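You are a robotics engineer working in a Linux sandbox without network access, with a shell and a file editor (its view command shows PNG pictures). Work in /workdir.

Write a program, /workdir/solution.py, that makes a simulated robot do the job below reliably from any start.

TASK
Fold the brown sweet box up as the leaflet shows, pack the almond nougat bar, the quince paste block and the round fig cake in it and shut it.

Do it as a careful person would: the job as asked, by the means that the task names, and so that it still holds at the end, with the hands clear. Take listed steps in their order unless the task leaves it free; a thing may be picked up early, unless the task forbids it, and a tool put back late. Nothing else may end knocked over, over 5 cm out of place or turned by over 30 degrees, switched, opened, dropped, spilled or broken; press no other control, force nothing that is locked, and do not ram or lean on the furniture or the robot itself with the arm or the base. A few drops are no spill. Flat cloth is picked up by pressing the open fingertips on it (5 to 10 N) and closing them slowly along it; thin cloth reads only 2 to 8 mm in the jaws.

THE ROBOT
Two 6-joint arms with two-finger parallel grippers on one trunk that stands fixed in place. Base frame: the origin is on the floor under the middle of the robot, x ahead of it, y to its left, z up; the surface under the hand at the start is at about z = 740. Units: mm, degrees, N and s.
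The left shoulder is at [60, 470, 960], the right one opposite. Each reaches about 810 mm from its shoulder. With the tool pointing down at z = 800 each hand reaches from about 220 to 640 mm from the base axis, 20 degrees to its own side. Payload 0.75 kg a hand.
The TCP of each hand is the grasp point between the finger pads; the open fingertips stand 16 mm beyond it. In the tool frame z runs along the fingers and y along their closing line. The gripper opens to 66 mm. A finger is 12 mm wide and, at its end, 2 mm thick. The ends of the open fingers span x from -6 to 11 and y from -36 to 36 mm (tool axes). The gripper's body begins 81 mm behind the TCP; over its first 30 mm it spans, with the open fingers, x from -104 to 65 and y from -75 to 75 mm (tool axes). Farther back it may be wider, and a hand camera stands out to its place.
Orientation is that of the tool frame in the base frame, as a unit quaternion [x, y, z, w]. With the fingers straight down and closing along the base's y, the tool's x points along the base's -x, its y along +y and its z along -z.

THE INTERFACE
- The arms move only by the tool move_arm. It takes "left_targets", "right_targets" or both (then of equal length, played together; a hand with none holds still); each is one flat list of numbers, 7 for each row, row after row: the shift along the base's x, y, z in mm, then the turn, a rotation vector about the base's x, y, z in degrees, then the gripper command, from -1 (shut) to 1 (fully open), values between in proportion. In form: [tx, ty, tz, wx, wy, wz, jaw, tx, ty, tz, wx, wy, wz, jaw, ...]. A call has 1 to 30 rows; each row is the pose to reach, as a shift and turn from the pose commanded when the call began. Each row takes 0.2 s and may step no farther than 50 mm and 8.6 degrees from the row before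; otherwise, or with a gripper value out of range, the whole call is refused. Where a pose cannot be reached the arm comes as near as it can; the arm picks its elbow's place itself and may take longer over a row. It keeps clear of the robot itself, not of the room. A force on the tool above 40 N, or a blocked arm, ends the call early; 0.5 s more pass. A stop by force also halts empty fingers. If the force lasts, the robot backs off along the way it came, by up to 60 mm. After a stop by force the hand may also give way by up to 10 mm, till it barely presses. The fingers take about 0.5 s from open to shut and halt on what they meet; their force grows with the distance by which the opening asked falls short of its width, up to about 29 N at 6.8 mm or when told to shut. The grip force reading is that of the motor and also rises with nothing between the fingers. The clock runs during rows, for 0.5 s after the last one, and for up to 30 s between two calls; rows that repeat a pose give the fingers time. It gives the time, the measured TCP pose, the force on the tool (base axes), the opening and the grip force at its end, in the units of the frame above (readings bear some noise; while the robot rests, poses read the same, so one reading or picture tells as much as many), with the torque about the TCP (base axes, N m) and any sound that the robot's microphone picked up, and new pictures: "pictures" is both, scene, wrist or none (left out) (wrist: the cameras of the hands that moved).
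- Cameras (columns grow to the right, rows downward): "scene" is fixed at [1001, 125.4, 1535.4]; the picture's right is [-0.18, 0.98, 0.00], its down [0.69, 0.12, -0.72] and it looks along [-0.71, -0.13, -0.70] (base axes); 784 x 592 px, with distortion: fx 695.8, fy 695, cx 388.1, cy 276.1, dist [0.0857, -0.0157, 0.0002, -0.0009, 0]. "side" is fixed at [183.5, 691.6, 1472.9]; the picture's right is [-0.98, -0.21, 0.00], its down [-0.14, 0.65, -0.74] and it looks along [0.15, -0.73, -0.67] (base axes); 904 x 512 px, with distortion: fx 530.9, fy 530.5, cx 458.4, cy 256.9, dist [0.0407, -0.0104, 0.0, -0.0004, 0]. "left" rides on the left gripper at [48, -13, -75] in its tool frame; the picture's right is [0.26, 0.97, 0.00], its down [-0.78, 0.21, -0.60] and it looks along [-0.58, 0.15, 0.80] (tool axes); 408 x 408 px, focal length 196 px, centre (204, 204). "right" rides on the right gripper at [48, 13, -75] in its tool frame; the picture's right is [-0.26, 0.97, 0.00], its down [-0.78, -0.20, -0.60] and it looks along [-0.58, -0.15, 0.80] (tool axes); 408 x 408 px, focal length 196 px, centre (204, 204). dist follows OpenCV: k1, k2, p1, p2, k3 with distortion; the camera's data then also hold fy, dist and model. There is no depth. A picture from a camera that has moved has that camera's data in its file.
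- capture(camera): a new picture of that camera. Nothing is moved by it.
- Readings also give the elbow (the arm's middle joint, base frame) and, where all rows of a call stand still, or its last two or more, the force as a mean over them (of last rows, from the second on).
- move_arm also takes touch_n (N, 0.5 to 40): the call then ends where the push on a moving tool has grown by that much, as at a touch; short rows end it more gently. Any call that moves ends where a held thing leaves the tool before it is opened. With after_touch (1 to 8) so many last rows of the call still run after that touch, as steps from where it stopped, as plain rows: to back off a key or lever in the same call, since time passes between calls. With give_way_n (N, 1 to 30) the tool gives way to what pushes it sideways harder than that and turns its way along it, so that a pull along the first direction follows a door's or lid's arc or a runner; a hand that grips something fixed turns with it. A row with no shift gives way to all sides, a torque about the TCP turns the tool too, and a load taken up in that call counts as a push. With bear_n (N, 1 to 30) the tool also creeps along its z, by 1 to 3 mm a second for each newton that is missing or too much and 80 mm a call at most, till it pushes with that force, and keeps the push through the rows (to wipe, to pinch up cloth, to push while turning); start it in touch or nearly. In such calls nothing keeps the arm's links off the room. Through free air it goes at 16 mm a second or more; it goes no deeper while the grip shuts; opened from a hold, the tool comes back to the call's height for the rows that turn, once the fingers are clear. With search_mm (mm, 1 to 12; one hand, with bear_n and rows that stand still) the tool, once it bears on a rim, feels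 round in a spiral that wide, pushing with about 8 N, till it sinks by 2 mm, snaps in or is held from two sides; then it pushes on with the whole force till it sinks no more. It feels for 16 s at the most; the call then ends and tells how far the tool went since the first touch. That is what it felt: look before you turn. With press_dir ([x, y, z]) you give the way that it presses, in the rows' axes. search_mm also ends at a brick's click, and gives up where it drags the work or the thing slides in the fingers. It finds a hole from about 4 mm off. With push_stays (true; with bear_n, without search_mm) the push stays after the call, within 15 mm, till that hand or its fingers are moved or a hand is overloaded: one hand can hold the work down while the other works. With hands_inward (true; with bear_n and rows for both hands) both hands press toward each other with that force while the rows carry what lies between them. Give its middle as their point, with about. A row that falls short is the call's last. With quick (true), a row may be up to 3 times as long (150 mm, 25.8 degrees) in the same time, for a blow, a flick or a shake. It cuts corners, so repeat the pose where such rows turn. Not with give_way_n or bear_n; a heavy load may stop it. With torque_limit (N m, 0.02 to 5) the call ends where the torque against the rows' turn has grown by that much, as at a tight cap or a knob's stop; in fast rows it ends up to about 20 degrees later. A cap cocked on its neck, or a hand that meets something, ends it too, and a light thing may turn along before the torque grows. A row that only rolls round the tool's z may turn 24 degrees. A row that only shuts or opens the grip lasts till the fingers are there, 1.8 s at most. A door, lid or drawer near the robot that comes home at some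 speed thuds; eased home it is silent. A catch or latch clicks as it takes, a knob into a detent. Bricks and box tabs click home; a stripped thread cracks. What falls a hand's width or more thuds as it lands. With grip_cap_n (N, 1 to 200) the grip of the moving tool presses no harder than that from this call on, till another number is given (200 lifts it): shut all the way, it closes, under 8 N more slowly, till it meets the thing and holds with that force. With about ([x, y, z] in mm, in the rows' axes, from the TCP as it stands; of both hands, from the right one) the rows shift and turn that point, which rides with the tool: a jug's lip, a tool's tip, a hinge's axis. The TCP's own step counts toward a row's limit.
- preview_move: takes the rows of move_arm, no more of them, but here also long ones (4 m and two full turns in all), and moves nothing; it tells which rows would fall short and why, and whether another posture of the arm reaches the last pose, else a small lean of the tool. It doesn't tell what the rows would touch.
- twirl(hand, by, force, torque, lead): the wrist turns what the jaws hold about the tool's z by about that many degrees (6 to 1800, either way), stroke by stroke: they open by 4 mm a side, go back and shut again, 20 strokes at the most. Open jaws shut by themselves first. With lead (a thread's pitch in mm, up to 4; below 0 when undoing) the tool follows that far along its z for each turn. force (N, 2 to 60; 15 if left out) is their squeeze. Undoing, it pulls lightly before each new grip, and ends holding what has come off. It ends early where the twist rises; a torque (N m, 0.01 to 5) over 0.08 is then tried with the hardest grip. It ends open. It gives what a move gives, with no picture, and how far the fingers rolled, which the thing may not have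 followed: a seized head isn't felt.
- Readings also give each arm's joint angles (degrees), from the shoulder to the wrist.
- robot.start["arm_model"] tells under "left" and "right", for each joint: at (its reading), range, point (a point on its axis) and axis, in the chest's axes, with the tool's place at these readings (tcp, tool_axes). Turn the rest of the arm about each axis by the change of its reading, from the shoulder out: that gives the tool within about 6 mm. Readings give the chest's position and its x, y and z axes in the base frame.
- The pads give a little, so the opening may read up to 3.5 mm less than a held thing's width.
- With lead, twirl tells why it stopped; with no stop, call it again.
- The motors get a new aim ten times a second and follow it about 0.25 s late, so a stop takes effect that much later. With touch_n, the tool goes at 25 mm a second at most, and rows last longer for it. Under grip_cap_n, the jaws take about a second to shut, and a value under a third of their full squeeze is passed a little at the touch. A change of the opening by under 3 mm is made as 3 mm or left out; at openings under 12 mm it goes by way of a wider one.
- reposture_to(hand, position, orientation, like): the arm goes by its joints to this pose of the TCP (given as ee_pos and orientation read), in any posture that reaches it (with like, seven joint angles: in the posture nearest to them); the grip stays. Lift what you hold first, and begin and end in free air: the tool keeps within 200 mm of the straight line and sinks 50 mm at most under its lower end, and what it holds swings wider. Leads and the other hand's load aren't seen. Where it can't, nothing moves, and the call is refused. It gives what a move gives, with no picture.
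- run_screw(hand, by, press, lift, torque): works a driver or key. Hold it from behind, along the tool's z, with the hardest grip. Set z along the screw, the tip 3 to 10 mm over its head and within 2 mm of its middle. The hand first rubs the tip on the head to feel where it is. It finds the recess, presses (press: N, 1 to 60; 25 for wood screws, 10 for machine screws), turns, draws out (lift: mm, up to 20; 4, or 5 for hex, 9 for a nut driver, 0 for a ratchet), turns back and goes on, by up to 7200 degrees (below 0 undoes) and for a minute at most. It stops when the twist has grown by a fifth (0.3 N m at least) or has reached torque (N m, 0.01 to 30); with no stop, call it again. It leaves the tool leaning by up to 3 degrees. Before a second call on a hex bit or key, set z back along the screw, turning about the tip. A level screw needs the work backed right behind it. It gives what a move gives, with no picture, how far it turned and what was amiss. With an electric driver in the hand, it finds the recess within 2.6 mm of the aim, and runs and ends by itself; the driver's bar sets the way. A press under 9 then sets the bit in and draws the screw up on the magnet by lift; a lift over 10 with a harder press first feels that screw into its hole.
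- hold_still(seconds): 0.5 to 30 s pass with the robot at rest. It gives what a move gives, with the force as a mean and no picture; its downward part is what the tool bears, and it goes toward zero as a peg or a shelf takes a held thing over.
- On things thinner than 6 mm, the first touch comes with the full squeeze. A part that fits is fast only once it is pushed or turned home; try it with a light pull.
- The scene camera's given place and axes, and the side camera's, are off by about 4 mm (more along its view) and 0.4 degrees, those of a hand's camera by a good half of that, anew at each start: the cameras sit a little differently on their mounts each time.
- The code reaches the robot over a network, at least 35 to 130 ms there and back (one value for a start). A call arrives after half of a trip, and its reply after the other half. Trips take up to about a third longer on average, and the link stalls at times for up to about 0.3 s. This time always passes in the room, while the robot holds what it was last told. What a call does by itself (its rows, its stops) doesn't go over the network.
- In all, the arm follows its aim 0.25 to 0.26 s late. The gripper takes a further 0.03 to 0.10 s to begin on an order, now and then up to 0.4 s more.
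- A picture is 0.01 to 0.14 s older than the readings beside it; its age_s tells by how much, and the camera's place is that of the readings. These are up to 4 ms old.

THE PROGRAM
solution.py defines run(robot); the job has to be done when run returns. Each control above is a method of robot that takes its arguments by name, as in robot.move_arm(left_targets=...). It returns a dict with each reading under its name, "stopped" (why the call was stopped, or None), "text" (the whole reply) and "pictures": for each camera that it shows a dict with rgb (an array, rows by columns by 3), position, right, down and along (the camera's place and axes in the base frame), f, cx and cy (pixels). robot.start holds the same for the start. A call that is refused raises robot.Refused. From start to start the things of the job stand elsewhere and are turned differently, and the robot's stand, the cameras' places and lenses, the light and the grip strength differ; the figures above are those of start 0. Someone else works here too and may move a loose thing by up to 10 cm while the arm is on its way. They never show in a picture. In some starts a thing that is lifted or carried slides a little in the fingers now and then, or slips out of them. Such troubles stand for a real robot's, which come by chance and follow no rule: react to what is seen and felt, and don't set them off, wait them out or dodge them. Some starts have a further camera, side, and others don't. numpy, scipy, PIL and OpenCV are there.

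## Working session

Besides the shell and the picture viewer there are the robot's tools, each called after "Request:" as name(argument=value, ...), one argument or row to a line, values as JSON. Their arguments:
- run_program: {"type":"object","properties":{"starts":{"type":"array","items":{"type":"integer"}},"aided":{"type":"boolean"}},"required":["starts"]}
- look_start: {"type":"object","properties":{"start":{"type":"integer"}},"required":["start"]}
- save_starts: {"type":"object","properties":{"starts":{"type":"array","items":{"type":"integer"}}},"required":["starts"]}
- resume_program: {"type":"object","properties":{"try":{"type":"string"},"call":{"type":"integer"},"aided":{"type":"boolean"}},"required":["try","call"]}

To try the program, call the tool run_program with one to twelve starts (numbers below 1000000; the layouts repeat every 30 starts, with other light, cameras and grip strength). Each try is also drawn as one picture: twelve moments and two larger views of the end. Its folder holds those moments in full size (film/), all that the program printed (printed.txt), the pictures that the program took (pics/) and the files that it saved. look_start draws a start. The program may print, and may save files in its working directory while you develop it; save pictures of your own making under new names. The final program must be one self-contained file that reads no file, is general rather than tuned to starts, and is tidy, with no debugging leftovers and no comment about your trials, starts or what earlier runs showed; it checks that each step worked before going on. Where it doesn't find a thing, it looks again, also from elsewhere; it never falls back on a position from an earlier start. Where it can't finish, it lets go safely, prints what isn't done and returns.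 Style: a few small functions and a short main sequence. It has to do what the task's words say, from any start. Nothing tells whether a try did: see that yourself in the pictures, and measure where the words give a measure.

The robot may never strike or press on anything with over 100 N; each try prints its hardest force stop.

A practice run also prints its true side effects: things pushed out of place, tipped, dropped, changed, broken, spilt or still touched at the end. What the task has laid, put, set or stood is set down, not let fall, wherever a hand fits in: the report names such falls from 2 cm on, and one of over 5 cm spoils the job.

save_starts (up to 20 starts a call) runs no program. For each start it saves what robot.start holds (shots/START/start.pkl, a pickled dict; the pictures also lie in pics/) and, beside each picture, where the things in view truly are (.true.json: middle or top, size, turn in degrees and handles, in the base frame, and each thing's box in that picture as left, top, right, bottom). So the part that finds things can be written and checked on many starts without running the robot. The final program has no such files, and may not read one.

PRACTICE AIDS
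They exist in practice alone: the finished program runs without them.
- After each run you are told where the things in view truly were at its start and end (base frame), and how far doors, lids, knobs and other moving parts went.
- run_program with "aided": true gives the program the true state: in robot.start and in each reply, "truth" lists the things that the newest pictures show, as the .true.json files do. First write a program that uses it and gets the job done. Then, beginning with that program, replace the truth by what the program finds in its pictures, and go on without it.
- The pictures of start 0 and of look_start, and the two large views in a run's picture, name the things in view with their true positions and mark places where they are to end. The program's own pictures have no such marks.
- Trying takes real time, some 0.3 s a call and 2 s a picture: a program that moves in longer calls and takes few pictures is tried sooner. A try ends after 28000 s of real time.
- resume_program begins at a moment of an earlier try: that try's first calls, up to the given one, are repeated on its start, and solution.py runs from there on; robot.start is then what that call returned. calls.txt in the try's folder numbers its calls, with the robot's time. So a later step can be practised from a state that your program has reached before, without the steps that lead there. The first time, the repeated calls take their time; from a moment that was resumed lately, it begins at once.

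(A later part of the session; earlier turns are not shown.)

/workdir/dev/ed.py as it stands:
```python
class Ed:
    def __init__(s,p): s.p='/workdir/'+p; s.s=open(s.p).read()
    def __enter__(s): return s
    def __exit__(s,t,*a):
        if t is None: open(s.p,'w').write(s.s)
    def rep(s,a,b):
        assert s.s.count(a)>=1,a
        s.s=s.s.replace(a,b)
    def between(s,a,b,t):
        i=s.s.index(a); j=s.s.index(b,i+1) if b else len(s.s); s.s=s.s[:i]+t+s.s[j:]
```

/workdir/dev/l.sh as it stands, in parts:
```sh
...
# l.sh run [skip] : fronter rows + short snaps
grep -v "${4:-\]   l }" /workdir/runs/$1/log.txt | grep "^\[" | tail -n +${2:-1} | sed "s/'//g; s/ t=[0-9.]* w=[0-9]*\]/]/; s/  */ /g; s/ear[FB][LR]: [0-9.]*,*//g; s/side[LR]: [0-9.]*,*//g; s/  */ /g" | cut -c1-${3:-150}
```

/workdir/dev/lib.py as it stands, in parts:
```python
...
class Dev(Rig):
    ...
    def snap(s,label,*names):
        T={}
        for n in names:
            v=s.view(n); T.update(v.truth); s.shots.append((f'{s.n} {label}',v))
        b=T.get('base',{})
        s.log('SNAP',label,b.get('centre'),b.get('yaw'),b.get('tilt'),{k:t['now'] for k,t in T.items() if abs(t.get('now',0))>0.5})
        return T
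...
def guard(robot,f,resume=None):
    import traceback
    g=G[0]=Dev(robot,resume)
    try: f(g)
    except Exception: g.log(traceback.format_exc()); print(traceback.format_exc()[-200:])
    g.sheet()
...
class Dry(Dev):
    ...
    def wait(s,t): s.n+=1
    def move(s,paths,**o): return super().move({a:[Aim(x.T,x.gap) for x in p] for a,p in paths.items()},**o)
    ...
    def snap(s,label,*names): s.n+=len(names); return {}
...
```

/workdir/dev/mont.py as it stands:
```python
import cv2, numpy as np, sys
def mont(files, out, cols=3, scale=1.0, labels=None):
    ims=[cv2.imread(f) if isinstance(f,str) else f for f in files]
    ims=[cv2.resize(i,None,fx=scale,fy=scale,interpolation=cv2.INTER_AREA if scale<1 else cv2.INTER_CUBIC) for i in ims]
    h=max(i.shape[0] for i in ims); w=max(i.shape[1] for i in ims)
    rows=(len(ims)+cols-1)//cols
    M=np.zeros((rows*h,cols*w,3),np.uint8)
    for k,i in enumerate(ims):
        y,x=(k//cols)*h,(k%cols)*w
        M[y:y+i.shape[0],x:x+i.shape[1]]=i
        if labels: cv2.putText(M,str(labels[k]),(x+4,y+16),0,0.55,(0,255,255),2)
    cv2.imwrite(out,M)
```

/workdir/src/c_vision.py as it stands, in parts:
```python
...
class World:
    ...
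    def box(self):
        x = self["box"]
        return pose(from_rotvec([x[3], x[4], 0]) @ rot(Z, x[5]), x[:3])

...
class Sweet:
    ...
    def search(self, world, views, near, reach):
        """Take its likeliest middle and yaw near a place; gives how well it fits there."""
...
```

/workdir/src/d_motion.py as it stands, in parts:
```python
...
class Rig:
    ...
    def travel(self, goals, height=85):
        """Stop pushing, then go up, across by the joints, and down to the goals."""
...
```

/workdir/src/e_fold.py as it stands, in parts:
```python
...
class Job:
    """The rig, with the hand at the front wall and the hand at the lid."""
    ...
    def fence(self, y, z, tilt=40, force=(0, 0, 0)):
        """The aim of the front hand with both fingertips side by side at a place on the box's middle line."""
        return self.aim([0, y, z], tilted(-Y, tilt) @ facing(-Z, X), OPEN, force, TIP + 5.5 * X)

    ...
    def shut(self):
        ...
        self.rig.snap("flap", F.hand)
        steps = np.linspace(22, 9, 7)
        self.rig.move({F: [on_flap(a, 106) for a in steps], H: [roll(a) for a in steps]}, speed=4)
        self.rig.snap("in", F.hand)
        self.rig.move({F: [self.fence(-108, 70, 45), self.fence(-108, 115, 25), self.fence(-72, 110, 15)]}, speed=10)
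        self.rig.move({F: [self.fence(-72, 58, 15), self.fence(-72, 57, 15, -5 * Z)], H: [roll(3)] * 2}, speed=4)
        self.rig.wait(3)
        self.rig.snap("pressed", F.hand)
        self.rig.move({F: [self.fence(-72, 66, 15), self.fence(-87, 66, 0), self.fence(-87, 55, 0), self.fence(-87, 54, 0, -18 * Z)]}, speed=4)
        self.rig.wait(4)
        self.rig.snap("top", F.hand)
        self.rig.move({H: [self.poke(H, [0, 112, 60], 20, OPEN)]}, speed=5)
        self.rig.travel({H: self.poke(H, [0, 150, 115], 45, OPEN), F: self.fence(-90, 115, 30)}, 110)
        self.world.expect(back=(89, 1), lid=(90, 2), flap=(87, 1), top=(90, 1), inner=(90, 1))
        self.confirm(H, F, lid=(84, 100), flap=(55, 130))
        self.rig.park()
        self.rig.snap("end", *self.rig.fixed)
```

View /workdir/runs/060_start221/film.png

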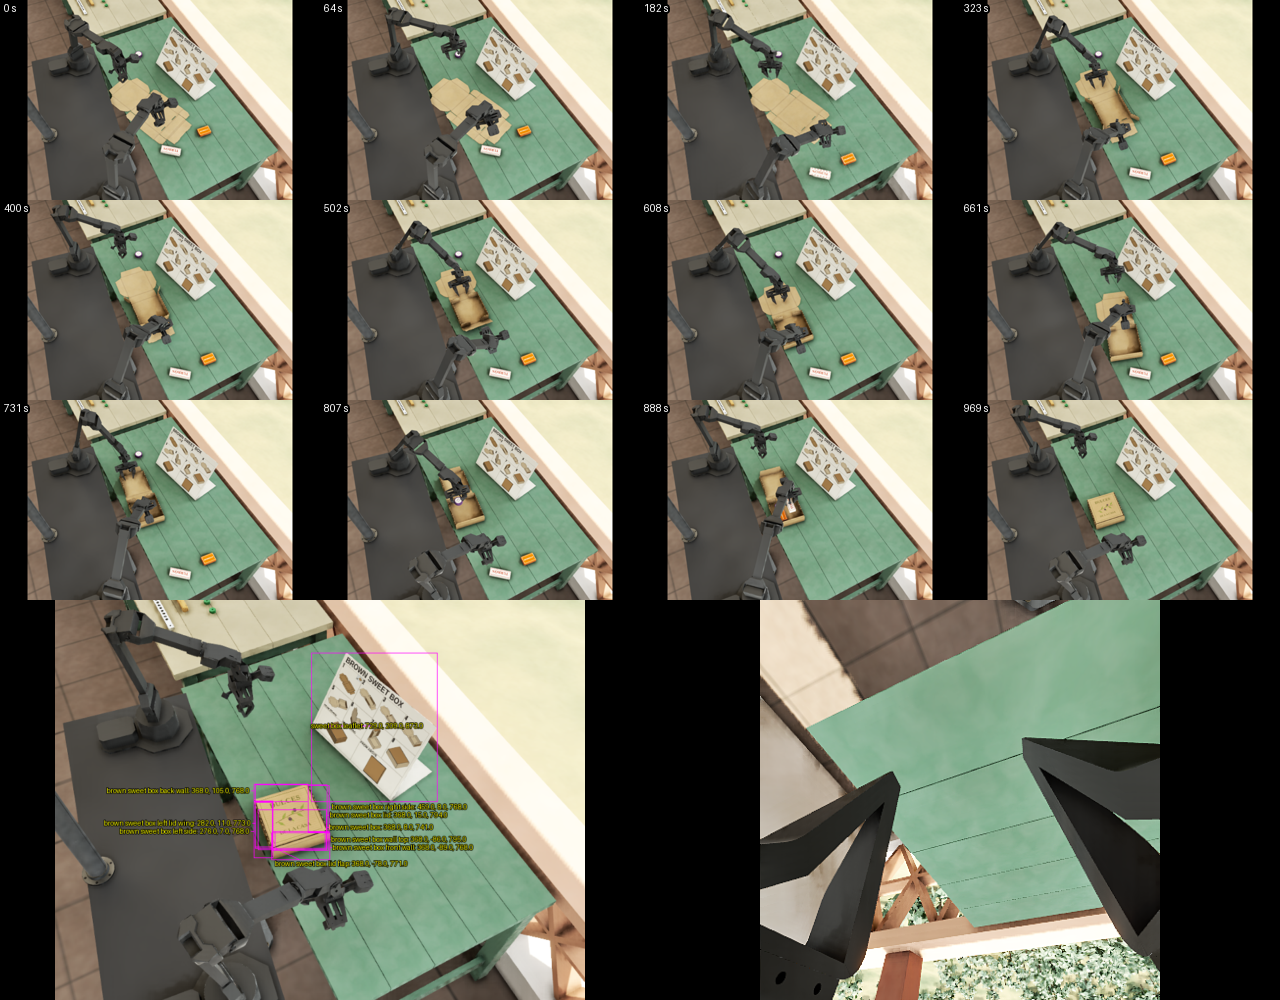

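```bash
cd /workdir && cat > dev/t_top.py <<'E'
import sys,re,glob,ast
rows=[]
for d in sorted(sum([glob.glob('/workdir/runs/'+p) for p in sys.argv[1:]],[])):
    try: L=open(d+'/log.txt').read().split('STEP 19')[1].split('\n')
    except Exception: continue
    I=[i for i,l in enumerate(L) if 'SNAP top' in l]
    if not I: continue
    i=I[0]; D=lambda l:ast.literal_eval(l[l.index('{'):])
    num=lambda key,l:[float(x) for x in re.search(key+r' \[(.*?)\]',l)[1].split()]
    pre=[l for l in L[:i] if 'SNAP pressed' in l][-1]; mv=[l for l in L[:i] if ' tip ' in l][-1]
    look=[l for l in L[:i] if 'LOOK' in l][-1]; box=num('box',look)
    c=re.search(r'SNAP top \[(.*?)\]',L[i]); 
    if not c: continue
    c=[float(x) for x in c[1].split(',')]; s=1 if abs(box[2])<90 else -1
    end=[l for l in L[i:] if 'SNAP end' in l]; E=D(end[0]) if end else {}
    t=num('tip',mv); rows.append((round(t[1]+s*(box[1]-c[1]),1),d[-11:],t[1],t[2],num('F',mv)[2],D(pre).get('top'),D(L[i]).get('top'),E.get('top'),E.get('lid'),E.get('back'),E.get('flap')))
print('y_true run y z F before during end lid back flap')
for r in sorted(rows): print(*r)
E
python dev/t_top.py '051_*' '056_*' '057_*' '058_*'
```

```text
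y_true run y z F before during end lid back flap
-96.7 058_start25 -93.4 54.7 20.4 82.1 89.3 89.3 93.0 88.5 85.6
-96.6 057_start55 -92.7 55.1 18.5 80.3 89.2 89.7 92.8 87.7 85.7
-95.8 057_start47 -93.4 55.0 19.0 84.6 88.8 89.0 94.2 87.8 84.1
-95.5 056_start25 -92.3 55.4 17.5 79.7 87.9 88.3 93.8 87.7 84.6
-94.7 058_start23 -93.3 56.3 21.1 77.6 83.1 84.0 92.7 89.3 86.2
-94.3 057_start80 -93.2 55.0 18.9 86.7 89.1 89.4 93.2 87.7 85.3
-94.2 058_start52 -93.1 53.7 19.1 80.4 89.9 89.9 92.2 89.3 86.6
-94.1 051_start20 -92.7 55.2 16.9 89.5 90.6 None None None None
-93.9 /056_start5 -92.9 54.8 18.6 84.3 90.1 90.2 93.2 88.4 85.4
-92.6 056_start54 -93.1 54.1 18.4 84.1 90.1 90.1 91.7 89.6 87.2
-92.4 051_start27 -91.2 55.3 20.6 89.3 90.7 90.8 94.3 87.8 84.1
-92.4 058_start39 -92.3 56.0 20.4 83.8 90.2 90.1 94.2 87.8 84.3
-92.2 /058_start9 -91.8 55.0 20.4 79.8 90.1 90.4 93.9 88.0 84.6
-91.9 051_start16 -91.7 54.0 18.8 83.9 90.0 89.6 93.9 87.8 84.9
-91.6 056_start50 -93.5 53.4 16.8 84.2 88.4 88.5 93.7 87.7 84.8
-91.6 057_start39 -92.8 56.5 19.8 81.4 89.9 90.0 94.2 87.7 84.2
-91.5 058_start53 -91.8 54.5 18.8 80.4 90.0 90.2 93.8 87.7 84.6
-91.4 051_start22 -91.7 54.9 18.7 87.9 90.3 90.2 93.9 88.1 84.7
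-91.2 057_start49 -93.6 56.4 20.1 82.5 89.8 89.9 94.2 87.7 84.2
-91.0 051_start19 -92.1 55.5 20.1 88.5 90.4 90.3 94.0 87.9 84.4
-90.7 051_start18 -91.5 56.5 21.2 89.3 90.6 90.5 94.2 87.8 84.4
-90.7 051_start24 -92.0 55.1 19.2 88.8 91.1 91.3 94.0 87.7 84.4
-90.3 051_start28 -91.1 56.0 18.9 89.6 90.9 90.8 94.1 87.7 84.5
-90.2 051_start26 -91.3 55.9 19.5 88.5 90.1 90.0 93.7 88.3 84.8
-89.3 056_start81 -92.7 55.6 21.9 84.0 90.6 90.6 94.3 87.8 84.1
-89.3 057_start38 -92.7 55.4 17.2 81.3 88.6 89.0 94.1 87.7 84.3
-89.2 051_start21 -92.2 55.9 18.5 89.1 90.4 None None None None
-89.2 058_start34 -92.8 55.6 19.4 80.0 89.7 89.8 92.3 89.6 86.4
-88.4 056_start14 -93.1 56.5 19.9 81.7 90.3 90.1 93.5 88.5 85.2
-87.3 58_start111 -92.1 55.7 18.2 79.9 88.2 88.7 92.7 89.0 85.9
-86.9 056_start15 -92.1 55.0 17.9 83.2 88.6 88.7 92.5 88.9 86.1
1.2 57_start111 -101.4 36.0 1.3 80.9 80.9 None None None None
```

```bash
cd /workdir && grep MARK runs/058_start23/log.txt | tail -2; grep -E "SNAP" runs/058_start23/log.txt | sed -n '/SNAP down/,$p' | grep -oE "SNAP [a-z0-9]+|'top': [0-9.]+" | tr '\n' ' '
cat > solution.py <<'E'
import sys; sys.path.insert(0,'/workdir/dev')
from lib import *
def f(g):
    j=Job(g,g.packer.table); F=j.fronter
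    for y,n in ((-87,18),(-84,18),(-81,18),(-84,25)):
        g.travel({F:j.fence(y,66,0)})
        g.move({F:[j.fence(y,55,0),j.fence(y,54,0,-n*Z)]},speed=4); g.wait(3); g.snap(f'top{y}_{n}',F.hand)
        g.move({F:[j.fence(y,55,0),j.fence(y,66,0)]},speed=4); g.snap('after',F.hand)
def run(robot): guard(robot, f, '/workdir/runs/058_start23/s19.pkl')
E
```

```text
[419 t=843.2 w=863] MARK s18 call 419
[452 t=914.8 w=951] MARK s19 call 452
SNAP down 'top': 66.0 SNAP failed 'top': 81.1 SNAP pinch 'top': 79.2 SNAP down 'top': 79.2 SNAP back 'top': 78.0 SNAP bent SNAP bent 'top': 78.0 SNAP bent SNAP 24 'top': 77.6 SNAP flap 'top': 77.6 SNAP in 'top': 77.6 SNAP pressed 'top': 77.6 SNAP top 'top': 83.1 SNAP end 'top': 84.0 
```

Request:
resume_program(
  try="058_start23",
  call=452,
  aided=true,
)

```text
start 23: the program ran to its end; ended at 957 s after 24 calls; force stops 0; side effects: none; picture: runs/061_start23/film.png
truly, at the start (base frame, mm): brown sweet box middle [438.0, -31.0, 741.0], turned 22.0 degrees; almond nougat bar middle [489.0, -357.0, 750.0], turned 108.0 degrees; brown sweet box inside top [437.0, -29.0, 743.0], turned 22.0 degrees; quince paste block middle [618.0, -396.0, 751.0], turned -47.0 degrees; round fig cake middle [546.0, 406.0, 751.0], turned -28.0 degrees; brown sweet box back wall middle [391.0, 83.0, 741.0], turned to -0.0 degrees (shut 90.0, open 0.0); brown sweet box lid middle [346.0, 192.0, 741.0], turned to 0.0 degrees (shut 90.0, open 0.0); brown sweet box left lid wing middle [245.0, 154.0, 741.0], turned to 0.0 degrees (shut 90.0, open 0.0); brown sweet box left back ear middle [282.0, 37.0, 741.0], turned to 0.0 degrees (shut 90.0, open 0.0); brown sweet box right lid wing middle [444.0, 236.0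, 741.0], turned to 0.0 degrees (shut 90.0, open 0.0); brown sweet box right back ear middle [500.0, 127.0, 741.0], turned to 0.0 degrees (shut 90.0, open 0.0); brown sweet box lid flap middle [303.0, 297.0, 741.0], turned to 0.0 degrees (shut 90.0, open 0.0); brown sweet box left front ear middle [376.0, -189.0, 741.0], turned to -0.0 degrees (shut 90.0, open 0.0); brown sweet box left side middle [329.0, -76.0, 741.0], turned to 0.0 degrees (shut 90.0, open 0.0); brown sweet box right side middle [547.0, 14.0, 741.0], turned to 0.0 degrees (shut 90.0, open 0.0); brown sweet box front wall middle [485.0, -145.0, 741.0], turned to -0.0 degrees (shut 90.0, open 0.0)
truly, at the end (base frame, mm): brown sweet box middle [363.0, -2.0, 741.0], turned -1.0 degrees; almond nougat bar middle [394.0, -4.0, 753.0], turned 89.0 degrees; brown sweet box inside top [363.0, 0.0, 743.0], turned -1.0 degrees; quince paste block middle [332.0, -39.0, 754.0], turned -90.0 degrees; round fig cake middle [333.0, 47.0, 754.0], turned -25.0 degrees; brown sweet box wall top middle [361.0, -95.0, 795.0], turned to 90.3 degrees (shut 90.0, open 0.0); brown sweet box inner wall middle [361.0, -92.0, 768.0], turned to 89.9 degrees (shut 90.0, open 0.0); brown sweet box front wall middle [361.0, -99.0, 768.0], turned to 89.5 degrees (shut 90.0, open 0.0); brown sweet box lid flap middle [361.0, -88.0, 767.0], turned to 85.4 degrees (shut 90.0, open 0.0); brown sweet box right front ear middle [423.0, -96.0, 768.0], turned to 89.6 degrees (shut 90.0, open 0.0); brown sweet box left front ear middle [299.0, -94.0, 768.0], turned to 89.6 degrees (shut 90.0, open 0.0); brown sweet box lid middle [363.0, 5.0, 792.0], turned to 93.4 degrees (shut 90.0, open 0.0); brown sweet box right lid wing middle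 [448.0, 0.0, 771.0], turned to 94.3 degrees (shut 90.0, open 0.0); brown sweet box right side middle [454.0, -3.0, 768.0], turned to 89.5 degrees (shut 90.0, open 0.0); brown sweet box left lid wing middle [277.0, 3.0, 771.0], turned to 94.2 degrees (shut 90.0, open 0.0); brown sweet box left side middle [271.0, 0.0, 768.0], turned to 89.7 degrees (shut 90.0, open 0.0)
truly, parts that move: brown sweet box back wall turns from 90 (shut) to 0 (open) degrees: -0 at the start, -0.7 to 90.5 on the way, 89.3 at the end; brown sweet box lid turns from 90 (shut) to 0 (open) degrees: 0 at the start, -0.6 to 93.4 on the way, 93.4 at the end; brown sweet box left lid wing turns from 90 (shut) to 0 (open) degrees: 0 at the start, 0 to 161.5 on the way, 94.2 at the end; brown sweet box left back ear turns from 90 (shut) to 0 (open) degrees: 0 at the start, -67.3 to 148.4 on the way, 89.6 at the end; brown sweet box right lid wing turns from 90 (shut) to 0 (open) degrees: 0 at the start, 0 to 162.2 on the way, 94.3 at the end; brown sweet box right back ear turns from 90 (shut) to 0 (open) degrees: 0 at the start, -73 to 147.4 on the way, 89.6 at the end; brown sweet box lid flap turns from 90 (shut) to 0 (open) degrees: 0 at the start, -0.6 to 119.2 on the way, 85.4 at the end; brown sweet box left front ear turns from 90 (shut) to 0 (open) degrees: -0 at the start, -67.4 to 138.3 on the way, 89.6 at the end
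```

```bash
cd /workdir && grep -B1 "SNAP top" runs/061_start23/log.txt | sed "s/'//g" | grep -oE "tip \[.*w |F \[.*\]|SNAP top[-0-9_]+|(top|lid|back|front): [0-9.]+" | tr '\n' ' ' | sed 's/tip/\ntip/g'
```

```text
tip [ -1.7 -92.7  56. ] miss [-1.7 -0.2  2. ] w  F [ 1.2  0.6 20.5] SNAP top-87_18 top: 84.4 front: 90.5 lid: 92.9 
tip [  1.3 -87.9  56.2] miss [1.3 1.6 2.2] w  F [ 2.5  2.7 18.4] SNAP top-84_18 top: 84.5 front: 89.6 lid: 93.0 
tip [  1.1 -85.7  55.9] miss [1.1 0.8 1.9] w  F [ 3.4  2.9 20.8] SNAP top-81_18 top: 85.4 front: 89.6 lid: 93.2 
tip [  1.3 -89.1  55. ] miss [1.3 0.4 1. ] w  F [ 2.5  3.3 29.3] SNAP top-84_25 top: 90.5 front: 90.4 lid: 93.3 
```

```bash
cd /workdir && python - <<'E'
import sys; sys.path.insert(0,'dev')
from ed import Ed
with Ed('src/e_fold.py') as e:
    e.rep('self.fence(-87, 66, 0), self.fence(-87, 55, 0), self.fence(-87, 54, 0, -18 * Z)','self.fence(-85, 66, 0), self.fence(-85, 55, 0), self.fence(-85, 54, 0, -26 * Z)')
E
for d in runs/0[3-5]*; do [ -f $d/log.txt ] && grep -E "held thing|slipped out" $d/log.txt | grep -E "tip|slipped" | sed "s|^|$(basename $d) |; s/ t=[0-9.]* w=[0-9]*//; s/  */ /g; s/miss \[[^]]*\]//; s/F \[[^]]*\]//; s/: the held.*//" ; done | cut -c1-150; ls -d runs/04[4-9]* runs/05[0-8]* | wc -l; for s in 212 221; do grep -n -B3 "held thing" runs/060_start$s/calls.txt | cut -c1-220; done
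```

```text
034_start19 [285] r 30 tip [ 67.9 -303.2 100.9]  w 22.4 0.1  stopped in row 16 (right hand)
035_start19 [295] r 30 tip [ 83.3 -487.5 85.2]  w 27.7 0.1  stopped in row 8 (right hand)
046_start0 [266] l 13 tip [ -2. 259.3 125.6]  w 1.9 28.5  q5 52 stopped in row 4 (left hand)
046_start0 [291] l 13 tip [ -5.9 260. 127.8]  w 1.9 29.3  q5 44 stopped in row 5 (left hand)
046_start0 [322] l 13 tip [ -4.8 258.9 126.3]  w 1.9 28.9  q5 50 stopped in row 4 (left hand)
046_start25 [272] l 13 tip [ -0.6 262. 121.3]  w 1.8 33.2  q5 51 stopped in row 3 (left hand)
046_start25 [297] l 13 tip [ -4.2 260.5 124.9]  w 2.0 32.7  q5 45 stopped in row 4 (left hand)
046_start25 [328] l 13 tip [ -1.8 259.4 124.8]  w 2.0 33.2  q5 52 stopped in row 4 (left hand)
046_start25 [353] l 13 tip [ -6. 259.9 125.5]  w 2.0 32.9  q5 45 stopped in row 4 (left hand)
046_start29 [333] l 13 tip [ -2.8 260.5 124.3]  w 1.8 30.6  q5 48 stopped in row 4 (left hand)
046_start4 [226] l 13 tip [ -2.3 261.3 124.2]  w 1.9 32.1  q5 48 stopped in row 4 (left hand)
046_start4 [251] l 13 tip [ -3.5 260.8 125.3]  w 1.9 31.7  q5 41 stopped in row 4 (left hand)
046_start9 [266] r 13 tip [ 2.1 261.5 124.5]  w 2.0 28.8  q5 50 stopped in row 4 (right hand)
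047_start1 [413] l 4 tip [-22.3 473.2 33.2]  w 37.0 0.1  q5 30 stopped in row 4 (left hand)
047_start11 [416] r 4 tip [ 60.5 -453.1 32.2]  w 31.9 0.1  q5 36 stopped in row 4 (right hand)
047_start25 [108] r 9 tip [-275.9 -221.9 31.9]  w 18.5 0.1  q5 36 stopped in row 8 (right hand)
047_start6 [395] r 16 tip [ -34.7 -366.6 32.2]  w 18.7 0.1  q5 25 stopped in row 7 (right hand)
051_start19 [73] l 12 tip [ 84.7 582.2 32.2]  w 23.2 0.1  q5 45 stopped in row 11 (left hand)
051_start26 [443] r 30 tip [ -9.4 -171.6 70.5]  w 26.5 0.2  q5 59 stopped in row 7 (right hand)
052_start15 [237] r 3 tip [ 0.3 -87.6 22.7]  w 28.9 2.4  q5 78 stopped in row 3 (right hand)
053_start24 [233] r 8 tip [ -0.4 -77.3 19.3]  w 43.0 2.2  q5 40 stopped in row 8 (right hand)
057_start49 [60] l 12 tip [ 85.8 582.7 33.4]  w 37.1 0.1  q5 45 stopped in row 12 (left hand)
057_start53 [337] r 24 tip [ -3. -80.8 14. ]  w 37.8 0.6  q5 41 stopped in row 18 (right hand)
74
```

```bash
cd /workdir && cat > dev/t_moved.py <<'E'
import sys,re,glob,numpy as np
for d in sorted(glob.glob('/workdir/runs/04[4-9]*')+glob.glob('/workdir/runs/05*')+glob.glob('/workdir/runs/06*')):
    try: L=open(d+'/log.txt').read().split('\n')
    except Exception: continue
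    last={}; step=''; carried=False
    for l in L:
        if 'STEP' in l: step=l.split('STEP')[1].split()[0]; n=0
        m=re.search(r'FIND (\w+) (\S.*?) \[([-\d. ]+)\] (\S+) (\S+) err',l)
        if m:
            p=np.array(m[3].split(),float); n+=1
            if m[1] in last and n<=2 and step!='1' and np.linalg.norm(p-last[m[1]])>15: print(d[-12:],'step',step,'find',n,m[1],last[m[1]],'->',p,m[5],l[l.index('err'):][:40])
            last[m[1]]=p
        if 'has moved' in l: print(d[-12:],l[:100])
E
python dev/t_moved.py | cut -c1-170; echo; cat runs/04[6-9]*/log.txt runs/05[0-8]*/log.txt | grep "Failed While" | sed 's/.*Failed While //; s/[0-9-]\+\.\?//g' | cut -c1-90 | sort | uniq -c | sort -rn
```

```text
s/044_start0 step 2 find 1 fig [ 285. -355.] -> [474. 344.] 0.83 err [  3.  -4.   0. 751.   0.]
s/044_start0 step 2 find 2 fig [474. 344.] -> [521.5 381. ] 0.82 err [  4.5  -5.    0.  751.    0. ]
s/044_start0 step 3 find 2 paste [ 409. -384.] -> [ 408.  -420.7] 0.77 err [ -3.   -3.7  -1.5 751.    0. ]
s/044_start0 step 4 find 2 nougat [ 261. -377.] -> [ 276.6 -452. ] 0.84 err [ -1.4  -1.   -1.5 750.    0. ]
/044_start17 step 2 find 1 fig [ 524. -408.] -> [445. 365.] 0.83 err [ -1.  -2.   0. 751.   0.]
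/044_start17 step 2 find 2 fig [445. 365.] -> [520.5 382. ] 0.82 err [ -0.5  -2.    0.  751.    0. ]
/044_start17 step 3 find 2 paste [ 645. -253.] -> [ 671. -212.] 0.74 err [ -7.   -3.   -2.5 751.    0. ]
/044_start17 step 16 find 2 fig [519.5 382. ] -> [334.   51.1] 0.79 err [ -2.   -0.9   0.  754.    0. ]
/044_start17 step 17 find 2 paste [ 609.4 -343.7] -> [331.5 -24.9] 0.79 err [ -1.5  -0.9   0.5 754.    0. ]
/044_start17 step 18 find 2 nougat [ 535. -438.] -> [396.4   9.5] 0.7 err [ -1.6   4.5  -1.  753.    0. ]
s/044_start2 step 16 find 1 fig [ 323. -472.] -> [419. 470.] 0.84 err [ -7.   3.   0. 751.   0.]
s/044_start2 step 16 find 2 fig [419. 470.] -> [344.1  58.1] 0.79 err [ -3.9   1.1   0.  754.    0. ]
s/044_start2 step 17 find 2 paste [ 459. -528.] -> [338.8 -19.9] 0.83 err [ -3.2   1.1  -0.5 754.    0. ]
s/044_start2 step 18 find 2 nougat [ 308. -443.] -> [402.6   9.1] 0.68 err [ -3.4   0.1   1.  753.    0. ]
s/046_start0 step 2 find 1 fig [ 284. -356.] -> [474. 344.] 0.83 err [  3.  -4.   0. 751.   0.]
s/046_start0 step 2 find 2 fig [474. 344.] -> [521.5 380. ] 0.82 err [  3.5  -5.    0.  751.    0. ]
s/046_start0 step 3 find 2 paste [ 407. -384.] -> [ 407.  -422.7] 0.78 err [ -3.   -3.7  -0.5 751.    0. ]
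s/046_start0 step 4 find 2 nougat [ 260. -377.] -> [ 278.6 -450. ] 0.84 err [ -1.4  -1.    0.  750.    0. ]
s/046_start0 step 16 find 2 fig [520.5 381. ] -> [346.1  53.4] 0.79 err [ -0.9   0.4   0.  754.    0. ]
s/046_start0 step 17 find 2 paste [ 406.  -421.7] -> [343.1 -26.6] 0.78 err [ -0.9  -0.6   0.  754.    0. ]
s/046_start0 step 18 find 2 nougat [ 277.6 -449. ] -> [405.6   1.6] 0.82 err [ -0.4  -1.4   0.  753.    0. ]
/046_start19 step 2 find 1 fig [ 332. -508.] -> [403. 273.] 0.83 err [  4.  -2.   0. 751.   0.]
/046_start19 step 2 find 2 fig [403. 273.] -> [519.5 383. ] 0.84 err [  4.5  -2.    0.  751.    0. ]
/046_start25 step 3 find 2 paste [ 607. -309.] -> [ 600.2 -421.8] 0.77 err [ -1.8  -2.8  -0.5 751.    0. ]
/046_start25 step 4 find 1 nougat [ 351. -330.] -> [821. 254.] 0.23 err [471. 583. -10. 750.   0.]
/046_start25 step 4 find 2 nougat [821. 254.] -> [764. 222.] 0.52 err [414. 551. -10. 750.   0.]
/046_start29 step 2 find 1 fig [ 659. -320.] -> [478. 392.] 0.86 err [ -3.  -6.   0. 751.   0.]
/046_start29 step 2 find 2 fig [478. 392.] -> [521.5 391. ] 0.84 err [ -2.5  -6.    0.  751.    0. ]
/046_start29 step 3 find 2 paste [ 378. -342.] -> [ 379.  -421.5] 0.95 err [ -3.   -1.5  -0.5 751.    0. ]
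/046_start29 step 4 find 2 nougat [ 657. -285.] -> [ 600.3 -438.6] 0.9 err [ -3.7  -0.6  -0.5 750.    0. ]
/046_start29 [348 t=607.3 w=741] Failed While raising the back wall: the box has moved.
/046_start29 step 16 find 2 fig [522.5 393. ] -> [344.6  49. ] 0.76 err [ -0.4  -2.    0.  754.    0. ]
/046_start29 step 17 find 2 paste [ 382.  -422.5] -> [344.5 -34.1] 0.83 err [ -0.5  -2.1   1.  754.    0. ]
/046_start29 step 18 find 2 nougat [ 603.3 -439.6] -> [407.3  -1.6] 0.82 err [ -1.7  -2.6   1.  753.    0. ]
s/046_start3 step 2 find 1 fig [ 263. -324.] -> [388. 428.] 0.84 err [  2.  -1.   0. 751.   0.]
s/046_start3 step 2 find 2 fig [388. 428.] -> [390.5 471. ] 0.83 err [  1.5  -1.    0.  751.    0. ]
s/046_start3 step 4 find 2 nougat [ 233. -321.] -> [ 448.6 -439.9] 0.88 err [  5.6   3.1  -0.5 750.    0. ]
s/046_start3 step 16 find 2 fig [392.5 471. ] -> [346.5  54.7] 0.79 err [  3.5   0.7   0.  754.    0. ]
s/046_start3 step 17 find 2 paste [ 317. -458.] -> [344.2 -22.3] 0.83 err [  3.2   0.7   0.  754.    0. ]
s/046_start3 step 18 find 2 nougat [ 447.6 -442.9] -> [408.2   7.6] 0.78 err [  3.2  -1.4   0.  753.    0. ]
s/046_start4 step 2 find 1 fig [ 573. -315.] -> [376. 327.] 0.82 err [ -2.   1.   0. 751.   0.]
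s/046_start4 step 2 find 2 fig [376. 327.] -> [381.5 470. ] 0.83 err [ -1.5   1.    0.  751.    0. ]
s/046_start4 step 16 find 2 fig [379.5 470. ] -> [345.3  51.7] 0.8 err [  0.3   3.7   0.  754.    0. ]
s/046_start4 step 17 find 2 paste [ 323. -456.] -> [341.8 -26.4] 0.76 err [ -0.2   3.6   1.  754.    0. ]
s/046_start4 step 18 find 2 nougat [ 477. -473.] -> [408.    6.1] 0.91 err [  1.    5.1   1.  753.    0. ]
s/046_start9 step 2 find 1 fig [ 311. -415.] -> [515. 360.] 0.81 err [ -1.  -1.   0. 751.   0.]
s/046_start9 step 2 find 2 fig [515. 360.] -> [510.5 411. ] 0.81 err [ -0.5  -1.    0.  751.    0. ]
s/046_start9 step 4 find 2 nougat [ 319. -448.] -> [ 319.4 -499.6] 0.95 err [  1.4   1.4  -1.  750.    0. ]
s/046_start9 step 16 find 2 fig [513.5 412. ] -> [338.   42.8] 0.72 err [  1.    0.8   0.  754.    0. ]
s/046_start9 step 17 find 2 paste [ 469. -479.] -> [335.1 -35.2] 0.83 err [  2.1   0.8   0.  754.    0. ]
s/046_start9 step 18 find 2 nougat [ 318.4 -500.6] -> [399.   -1.2] 0.89 err [  2.    1.8   0.  753.    0. ]
s/047_start1 step 2 find 1 fig [ 293. -396.] -> [337. 370.] 0.82 err [ -2.  -3.   0. 751.   0.]
s/047_start1 step 2 find 2 fig [337. 370.] -> [341.5 471. ] 0.82 err [ -0.5  -4.    0.  751.    0. ]
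s/047_start1 step 3 find 2 paste [ 521. -375.] -> [ 518.5 -423.6] 0.76 err [ -7.5  -6.6   0.  751.    0. ]
s/047_start1 step 17 find 2 paste [ 518.5 -423.6] -> [335.2 -29.1] 0.86 err [ -4.8  -2.1  -1.  754.    0. ]
s/047_start1 step 18 find 2 nougat [ 291. -430.] -> [398.1   3.9] 0.68 err [ -3.9  -4.1  -1.  753.    0. ]
/047_start10 step 2 find 1 fig [ 481. -409.] -> [616. 280.] 0.82 err [ -2.   4.   0. 751.   0.]
/047_start10 step 2 find 2 fig [616. 280.] -> [601.5 380. ] 0.8 err [ -3.5   3.    0.  751.    0. ]
/047_start10 step 4 find 2 nougat [ 519. -409.] -> [ 571.5 -441.1] 0.92 err [  4.5   8.9  -0.5 750.    0. ]
/047_start10 step 16 find 2 fig [601.5 381. ] -> [333.   51.2] 0.74 err [ -1.    5.2   0.  754.    0. ]
/047_start10 step 17 find 2 paste [ 455. -510.] -> [333.6 -30.6] 0.78 err [  0.6   2.4   1.  754.    0. ]
/047_start10 step 18 find 2 nougat [ 570.5 -444.1] -> [396.    3.9] 0.9 err [  0.    6.9   1.  753.    0. ]
/047_start11 step 3 find 2 paste [ 657. -254.] -> [ 714. -324.] 0.69 err [ -4.  -4.   1. 751.   0.]
/047_start11 step 4 find 2 nougat [ 420. -299.] -> [ 420.9 -443.7] 0.89 err [ -3.1  -3.7  -0.5 750.    0. ]
/047_start11 step 16 find 1 fig [ 448. -317.] -> [483. 486.] 0.83 err [  7.  -5.   0. 751.   0.]
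/047_start11 step 16 find 2 fig [483. 486.] -> [341.4  58.9] 0.78 err [  3.4  -1.1   0.  754.    0. ]
/047_start11 step 17 find 2 paste [ 599.7 -420.9] -> [337.1 -26.1] 0.85 err [  3.1  -4.1  -2.5 754.    0. ]
/047_start12 step 2 find 1 fig [ 366. -418.] -> [343. 410.] 0.82 err [ -6.   2.   0. 751.   0.]
/047_start12 step 2 find 2 fig [343. 410.] -> [341.5 470. ] 0.83 err [ -6.5   3.    0.  751.    0. ]
/047_start12 step 3 find 2 paste [ 584. -283.] -> [ 579.8 -420.2] 0.94 err [  4.8   6.8   0.  751.    0. ]
/047_start12 step 16 find 2 fig [341.5 470. ] -> [335.5  53.5] 0.67 err [ -0.5   2.5   0.  754.    0. ]
/047_start12 step 17 find 2 paste [ 581.8 -420.2] -> [333.9 -25.6] 0.85 err [  0.9   3.4   1.  754.    0. ]
/047_start12 step 18 find 2 nougat [ 368. -450.] -> [399.2   2.8] 0.83 err [  1.2   5.8   2.  753.    0. ]
/047_start13 step 4 find 2 nougat [ 276. -364.] -> [ 279.  -440.5] 0.82 err [ -4.    3.5  -0.5 750.    0. ]
/047_start13 step 16 find 1 fig [ 248. -339.] -> [506. 392.] 0.84 err [-10.   3.   0. 751.   0.]
/047_start13 step 16 find 2 fig [506. 392.] -> [336.2  54. ] 0.79 err [ -7.8   5.    0.  754.    0. ]
/047_start13 step 17 find 2 paste [ 420. -411.] -> [335.5 -28.1] 0.79 err [ -8.5   3.9   0.  754.    0. ]
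/047_start13 step 18 find 2 nougat [ 277.  -440.5] -> [399.4   3. ] 0.67 err [ -8.6   4.    0.  753.    0. ]
/047_start14 step 2 find 1 fig [ 539. -379.] -> [458. 426.] 0.83 err [ -1.   2.   0. 751.   0.]
/047_start14 step 2 find 2 fig [458. 426.] -> [459.5 471. ] 0.84 err [ -1.5   2.    0.  751.    0. ]
/047_start14 step 3 find 2 paste [ 493. -271.] -> [ 377.5 -420.2] 0.94 err [  4.5   5.8   0.5 751.    0. ]
/047_start14 step 4 find 1 nougat [ 508. -381.] -> [ 628. -259.] 0.26 err [121. 128.  35. 750.   0.]
/047_start14 step 4 find 2 nougat [ 628. -259.] -> [812. 159.] 0.62 err [305. 546. -30. 750.   0.]
/047_start19 step 2 find 1 fig [ 332. -508.] -> [403. 273.] 0.84 err [  4.  -2.   0. 751.   0.]
/047_start19 step 2 find 2 fig [403. 273.] -> [517.5 383. ] 0.83 err [  3.5  -2.    0.  751.    0. ]
/047_start25 step 3 find 2 paste [ 606. -309.] -> [ 601.2 -420.8] 0.91 err [ -2.8  -2.8  -0.5 751.    0. ]
/047_start25 step 4 find 1 nougat [ 351. -330.] -> [818. 248.] 0.25 err [468. 577.  -5. 750.   0.]
/047_start25 step 4 find 2 nougat [818. 248.] -> [763. 220.] 0.58 err [413.  549.   -7.5 750.    0. ]
/047_start25 step 16 find 1 fig [ 383. -327.] -> [485. 474.] 0.82 err [  1.  -3.   0. 751.   0.]
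/047_start25 step 16 find 2 fig [485. 474.] -> [343.6  56.4] 0.8 err [  0.6  -1.6   0.  754.    0. ]
/047_start25 step 17 find 2 paste [ 602.2 -420.8] -> [340.1 -18.5] 0.81 err [  1.1  -1.5   0.  754.    0. ]
/047_start25 step 18 find 1 nougat [ 351. -330.] -> [ 464.6 -544.5] 0.27 err [ 177.6 -158.5   80.5  750.     0. ]
/047_start25 step 18 find 2 nougat [ 464.6 -544.5] -> [765. 223.] 0.58 err [478. 609. -32. 750.   0.]
s/047_start5 step 2 find 1 fig [ 408. -297.] -> [389. 381.] 0.82 err [ -5.  -1.   0. 751.   0.]
s/047_start5 step 2 find 2 fig [389. 381.] -> [390.5 470. ] 0.81 err [ -4.5  -1.    0.  751.    0. ]
s/047_start5 step 3 find 2 paste [ 666. -253.] -> [ 600.8 -420.4] 0.93 err [ -6.2   0.6  -0.5 751.    0. ]
s/047_start5 step 4 find 2 nougat [ 384. -318.] -> [ 398.  -440.5] 0.89 err [ -4.    1.5   0.5 750.    0. ]
s/047_start6 step 4 find 2 nougat [ 247. -411.] -> [ 281.4 -441.9] 0.6 err [ -5.6   3.1   0.  750.    0. ]
s/047_start6 step 16 find 1 fig [ 274. -387.] -> [485. 459.] 0.82 err [ -5.  -1.   0. 751.   0.]
s/047_start6 step 16 find 2 fig [485. 459.] -> [344.1  50.9] 0.68 err [ -4.9   0.9   0.  754.    0. ]
s/047_start6 step 17 find 2 paste [ 527. -409.] -> [341.5 -27. ] 0.89 err [ -6.5   2.    1.  754.    0. ]
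s/047_start6 step 18 find 2 nougat [ 281.4 -443.9] -> [ 299.5 -418.8] 0.55 err [ -4.5   2.2   0.  750.    0. ]
s/047_start7 step 2 find 1 fig [ 484. -400.] -> [661. 295.] 0.83 err [  2.  -2.   0. 751.   0.]
s/047_start7 step 2 find 2 fig [661. 295.] -> [595.1 380. ] 0.82 err [  1.1  -2.    0.  751.    0. ]
s/047_start7 step 16 find 2 fig [597.1 382. ] -> [644.1 341. ] 0.54 err [  2.1   2.    0.  751.    0. ]
s/047_start7 step 17 find 2 paste [ 393. -572.] -> [335.8 -29. ] 0.96 err [  1.8  -0.   -1.  754.    0. ]
s/047_start7 step 18 find 2 nougat [ 506. -426.] -> [399.4   7.6] 0.94 err [  2.4   2.6   0.  753.    0. ]
s/047_start8 step 2 find 1 fig [ 484. -495.] -> [425. 380.] 0.79 err [ -5.   1.   0. 751.   0.]
s/047_start8 step 2 find 2 fig [425. 380.] -> [429.5 470. ] 0.76 err [ -5.5   1.    0.  751.    0. ]
s/047_start8 step 3 find 2 paste [ 764. -355.] -> [ 611.6 -413.6] 0.57 err [ -2.4   8.4  -0.5 751.    0. ]
s/047_start8 step 16 find 2 fig [431.5 469. ] -> [330.6  53. ] 0.77 err [ -3.4   2.    0.  754.    0. ]
s/047_start8 step 17 find 2 paste [ 604.6 -419.6] -> [327.7 -26.9] 0.73 err [ -4.3   2.1   0.  754.    0. ]
s/047_start8 step 18 find 2 nougat [ 506. -473.] -> [392.3   7.7] 0.67 err [ -3.7   2.7   0.  753.    0. ]
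/051_start15 step 3 find 2 paste [ 644. -280.] -> [ 599.1 -421. ] 0.87 err [  3.1  11.    0.5 751.    0. ]
/051_start16 step 2 find 2 fig [433. 280.] -> [519.5 382. ] 0.83 err [ -1.5  -5.    0.  751.    0. ]
/051_start16 step 4 find 2 nougat [ 263. -409.] -> [ 390.5 -440.8] 0.64 err [ -4.5   4.2   0.  750.    0. ]
/051_start16 step 16 find 2 fig [518.5 386. ] -> [340.4  52.8] 0.76 err [ -3.6   1.8   0.  754.    0. ]
/051_start16 step 17 find 2 paste [ 302. -543.] -> [337.7 -24.1] 0.77 err [ -2.3   1.9   0.  754.    0. ]
/051_start16 step 18 find 2 nougat [ 391.5 -443.8] -> [402.    7.3] 0.76 err [ -2.    1.3   0.  753.    0. ]
/051_start18 step 2 find 2 fig [481. 401.] -> [517.5 400. ] 0.83 err [ -2.5   0.    0.  751.    0. ]
/051_start18 step 3 find 2 paste [ 573. -381.] -> [ 569.4 -421.5] 0.9 err [ -0.6   3.5   0.5 751.    0. ]
/051_start18 step 4 find 2 nougat [ 335. -316.] -> [ 341.3 -442.9] 0.86 err [ -1.7   2.1   0.  750.    0. ]
/051_start18 step 16 find 2 fig [518.5 400. ] -> [345.2  55.7] 0.79 err [  0.2   2.7   0.  754.    0. ]
/051_start18 step 17 find 2 paste [ 569.4 -420.5] -> [340.9 -23. ] 0.76 err [ -1.1   3.   -0.5 754.    0. ]
/051_start18 step 18 find 2 nougat [ 341.3 -442.9] -> [405.    6.1] 0.77 err [ -1.    4.1  -0.5 753.    0. ]
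/051_start19 step 16 find 1 fig [403. 273.] -> [485.8 358.6] 0.84 err [  2.8   0.6   0.  751.    0. ]
/051_start19 step 17 find 2 paste [ 454. -584.] -> [340.1 -31.6] 0.9 err [  4.1  -1.6   0.  754.    0. ]
/051_start19 step 18 find 2 nougat [ 313. -534.] -> [400.5   5.2] 0.81 err [  5.5   3.2  -1.  753.    0. ]
/051_start20 step 3 find 2 paste [ 610. -189.] -> [ 598.1 -421.9] 0.89 err [ -1.9  -1.9   0.  751.    0. ]
/051_start20 step 4 find 2 nougat [ 430. -393.] -> [ 428.7 -441.5] 0.85 err [ -1.3  -1.5  -0.5 750.    0. ]
/051_start20 step 16 find 2 fig [507. 530.] -> [336.4  50.2] 0.78 err [ -1.6   0.2   0.  754.    0. ]
/051_start20 step 17 find 2 paste [ 598.1 -422.9] -> [334.9 -25.9] 0.84 err [ -1.1  -0.9  -1.  754.    0. ]
/051_start20 step 18 find 2 nougat [ 428.7 -441.5] -> [399.6   4.6] 0.79 err [ -0.4  -1.4  -1.  753.    0. ]
/051_start21 step 3 find 2 paste [ 374. -315.] -> [ 309. -373.] 0.44 err [-12.  13.  87. 751.   0.]
/051_start21 step 4 find 2 nougat [ 521. -381.] -> [ 519.6 -443.4] 0.85 err [  4.6   3.6   0.  750.    0. ]
/051_start21 step 16 find 2 fig [505. 470.] -> [343.1  60.2] 0.78 err [  1.1   4.2   0.  754.    0. ]
/051_start21 step 17 find 2 paste [ 367.2 -420.6] -> [339.2 -18.9] 0.86 err [  1.2   4.1   1.  754.    0. ]
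/051_start21 step 18 find 2 nougat [ 519.6 -442.4] -> [401.5   9.3] 0.81 err [  0.5   2.3   1.  753.    0. ]
/051_start22 step 2 find 2 fig [649. 311.] -> [598.1 382. ] 0.8 err [ -0.9   1.    0.  751.    0. ]
/051_start22 step 16 find 2 fig [599.1 379. ] -> [335.9  50.5] 0.78 err [ -1.1   2.5   0.  754.    0. ]
/051_start22 step 17 find 2 paste [ 541. -479.] -> [330.8 -28.5] 0.79 err [ -2.2   2.5  -1.  754.    0. ]
/051_start22 step 18 find 2 nougat [ 308. -455.] -> [397.9   0.4] 0.85 err [ -3.1  -1.6   0.  753.    0. ]
/051_start23 step 4 find 2 nougat [ 487. -358.] -> [ 477.2 -441.6] 0.86 err [ -1.8  -0.6  -0.5 750.    0. ]
/051_start23 [300 t=555.4 w=788] Failed While rolling in the inner wall: the box has moved.
/051_start24 step 2 find 2 fig [493. 314.] -> [519.5 383. ] 0.83 err [ -3.5  -3.    0.  751.    0. ]
/051_start24 step 16 find 2 fig [518.5 385. ] -> [337.8  52. ] 0.79 err [ -4.2   2.    0.  754.    0. ]
/051_start24 step 17 find 2 paste [ 528. -467.] -> [335.3 -29. ] 0.95 err [ -4.7   0.    0.  754.    0. ]
/051_start24 step 18 find 2 nougat [ 290. -427.] -> [ 287. -374.] 0.5 err [ -2.   -1.    0.5 750.    0. ]
/051_start26 step 3 find 2 paste [ 287. -318.] -> [ 410.2 -419.8] 0.93 err [  3.2   3.2   0.  751.    0. ]
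/051_start26 step 16 find 2 fig [540. 403.] -> [341.   57.5] 0.78 err [  2.    2.5   0.  754.    0. ]
/051_start26 step 17 find 2 paste [ 410.2 -421.8] -> [340.9 -22.4] 0.91 err [  2.9   2.6   0.  754.    0. ]
/051_start26 step 18 find 2 nougat [ 275. -450.] -> [ 348.8 -186. ] 0.87 err [  3.8   1.    1.  750.    0. ]
/051_start27 step 2 find 2 fig [318. 374.] -> [318.5 470. ] 0.82 err [  0.5  -3.    0.  751.    0. ]
/051_start27 step 3 find 2 paste [ 587. -290.] -> [ 589.8 -421.2] 0.82 err [ -8.2  -4.2   0.  751.    0. ]
/051_start27 step 16 find 2 fig [316.5 470. ] -> [338.3  51. ] 0.79 err [ -4.7  -1.    0.  754.    0. ]
/051_start27 step 17 find 2 paste [ 591.8 -419.2] -> [337.2 -27. ] 0.78 err [ -4.8  -1.   -1.  754.    0. ]
/051_start27 step 18 find 2 nougat [ 401. -417.] -> [402.8   4.7] 0.8 err [ -3.2  -1.3  -2.  753.    0. ]
/051_start28 step 2 find 2 fig [288. 396.] -> [289.5 471. ] 0.82 err [ -5.5   0.    0.  751.    0. ]
/051_start28 step 3 find 2 paste [ 563. -323.] -> [ 559.9 -425.7] 0.8 err [ -0.1   2.3   0.5 751.    0. ]
/051_start28 step 4 find 2 nougat [ 390. -393.] -> [ 390.  -442.6] 0.82 err [ -1.    1.4   0.  750.    0. ]
/051_start28 step 16 find 2 fig [289.5 471. ] -> [342.9  58.6] 0.78 err [ -3.1   2.6   0.  754.    0. ]
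/051_start28 step 17 find 2 paste [ 561.9 -425.7] -> [337.5 -24.4] 0.76 err [ -2.5   0.6   1.  754.    0. ]
/051_start28 step 18 find 2 nougat [ 393.  -442.6] -> [403.    4.4] 0.66 err [ -2.    2.4   1.  753.    0. ]
057_start111 [411 t=838.9 w=1077] Failed While shutting the lid: the box has moved.
057_start111 [443 t=893.2 w=1149] Failed While shutting the lid: the box has moved.
/057_start49 step 16 find 1 fig [402. 274.] -> [512.7 371.4] 0.84 err [  2.7  -0.6   0.  751.    0. ]
/058_start23 step 16 find 2 fig [546. 403.] -> [521. 353.] 0.68 err [  1.   0.   0. 751.   0.]
/058_start25 step 4 find 2 nougat [ 348. -332.] -> [ 350. -404.] 0.44 err [ -2.   -4.    0.5 750.    0. ]
/058_start34 step 2 find 2 fig [368. 324.] -> [306. 310.] 0.4 err [  0.   1.   0. 751.   0.]
/058_start52 step 17 find 2 paste [ 541. -482.] -> [ 500. -448.] 0.64 err [  0.  -5.  -1. 751.   0.]

     26 rolling in the inner wall: the tabs did not click.
     13 shutting the lid: the lid fold stands at  degrees.
     11 rolling in the inner wall: the right hand has no way to [  ].
     10 raising the back wall: stopped in row  (left hand): the held thing left the tool; the comm
      5 finding the sweets: the quince paste block is not to be seen.
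      4 setting the almond nougat bar aside: the almond nougat bar could not be gripped.
      4 raising the far side wall: the sideR fold stands at  degrees.
      3 rolling in the inner wall: the right hand cannot reach [  ].
      3 rolling in the inner wall: stopped in row  (right hand): the force on the tool passed its 
      3 packing the almond nougat bar: stopped in row  (right hand): the held thing left the tool;
      2 shutting the lid: the box has moved.
      2 setting the round fig cake aside: stopped in row  (left hand): the held thing left the too
      2 setting the almond nougat bar aside: the almond nougat bar is out of reach.
      1 shutting the lid: stopped in row  (left hand): the arm was blocked (hand on something outs
      1 setting the almond nougat bar aside: stopped in row  (right hand): the held thing left the
      1 setting the almond nougat bar aside: stopped in row  (left hand): the force on the tool pa
      1 rolling in the inner wall: the left hand has no way to [   ].
      1 rolling in the inner wall: the left hand cannot reach [   ].
      1 rolling in the inner wall: the box has moved.
      1 rolling in the inner wall: stopped in row  (right hand): the held thing left the tool; the
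      1 raising the far side wall: the blank does not slide.
      1 raising the back wall: the box has moved.
      1 raising the back wall: stopped in row  (right hand): the held thing left the tool; the com
      1 packing the round fig cake: stopped in row  (left hand): the held thing left the tool; the
      1 packing the almond nougat bar: the almond nougat bar is not in its place.
      1 packing the almond nougat bar: the almond nougat bar could not be gripped.
      1 packing the almond nougat bar: stopped in row  (right hand): the force on the tool passed 
```

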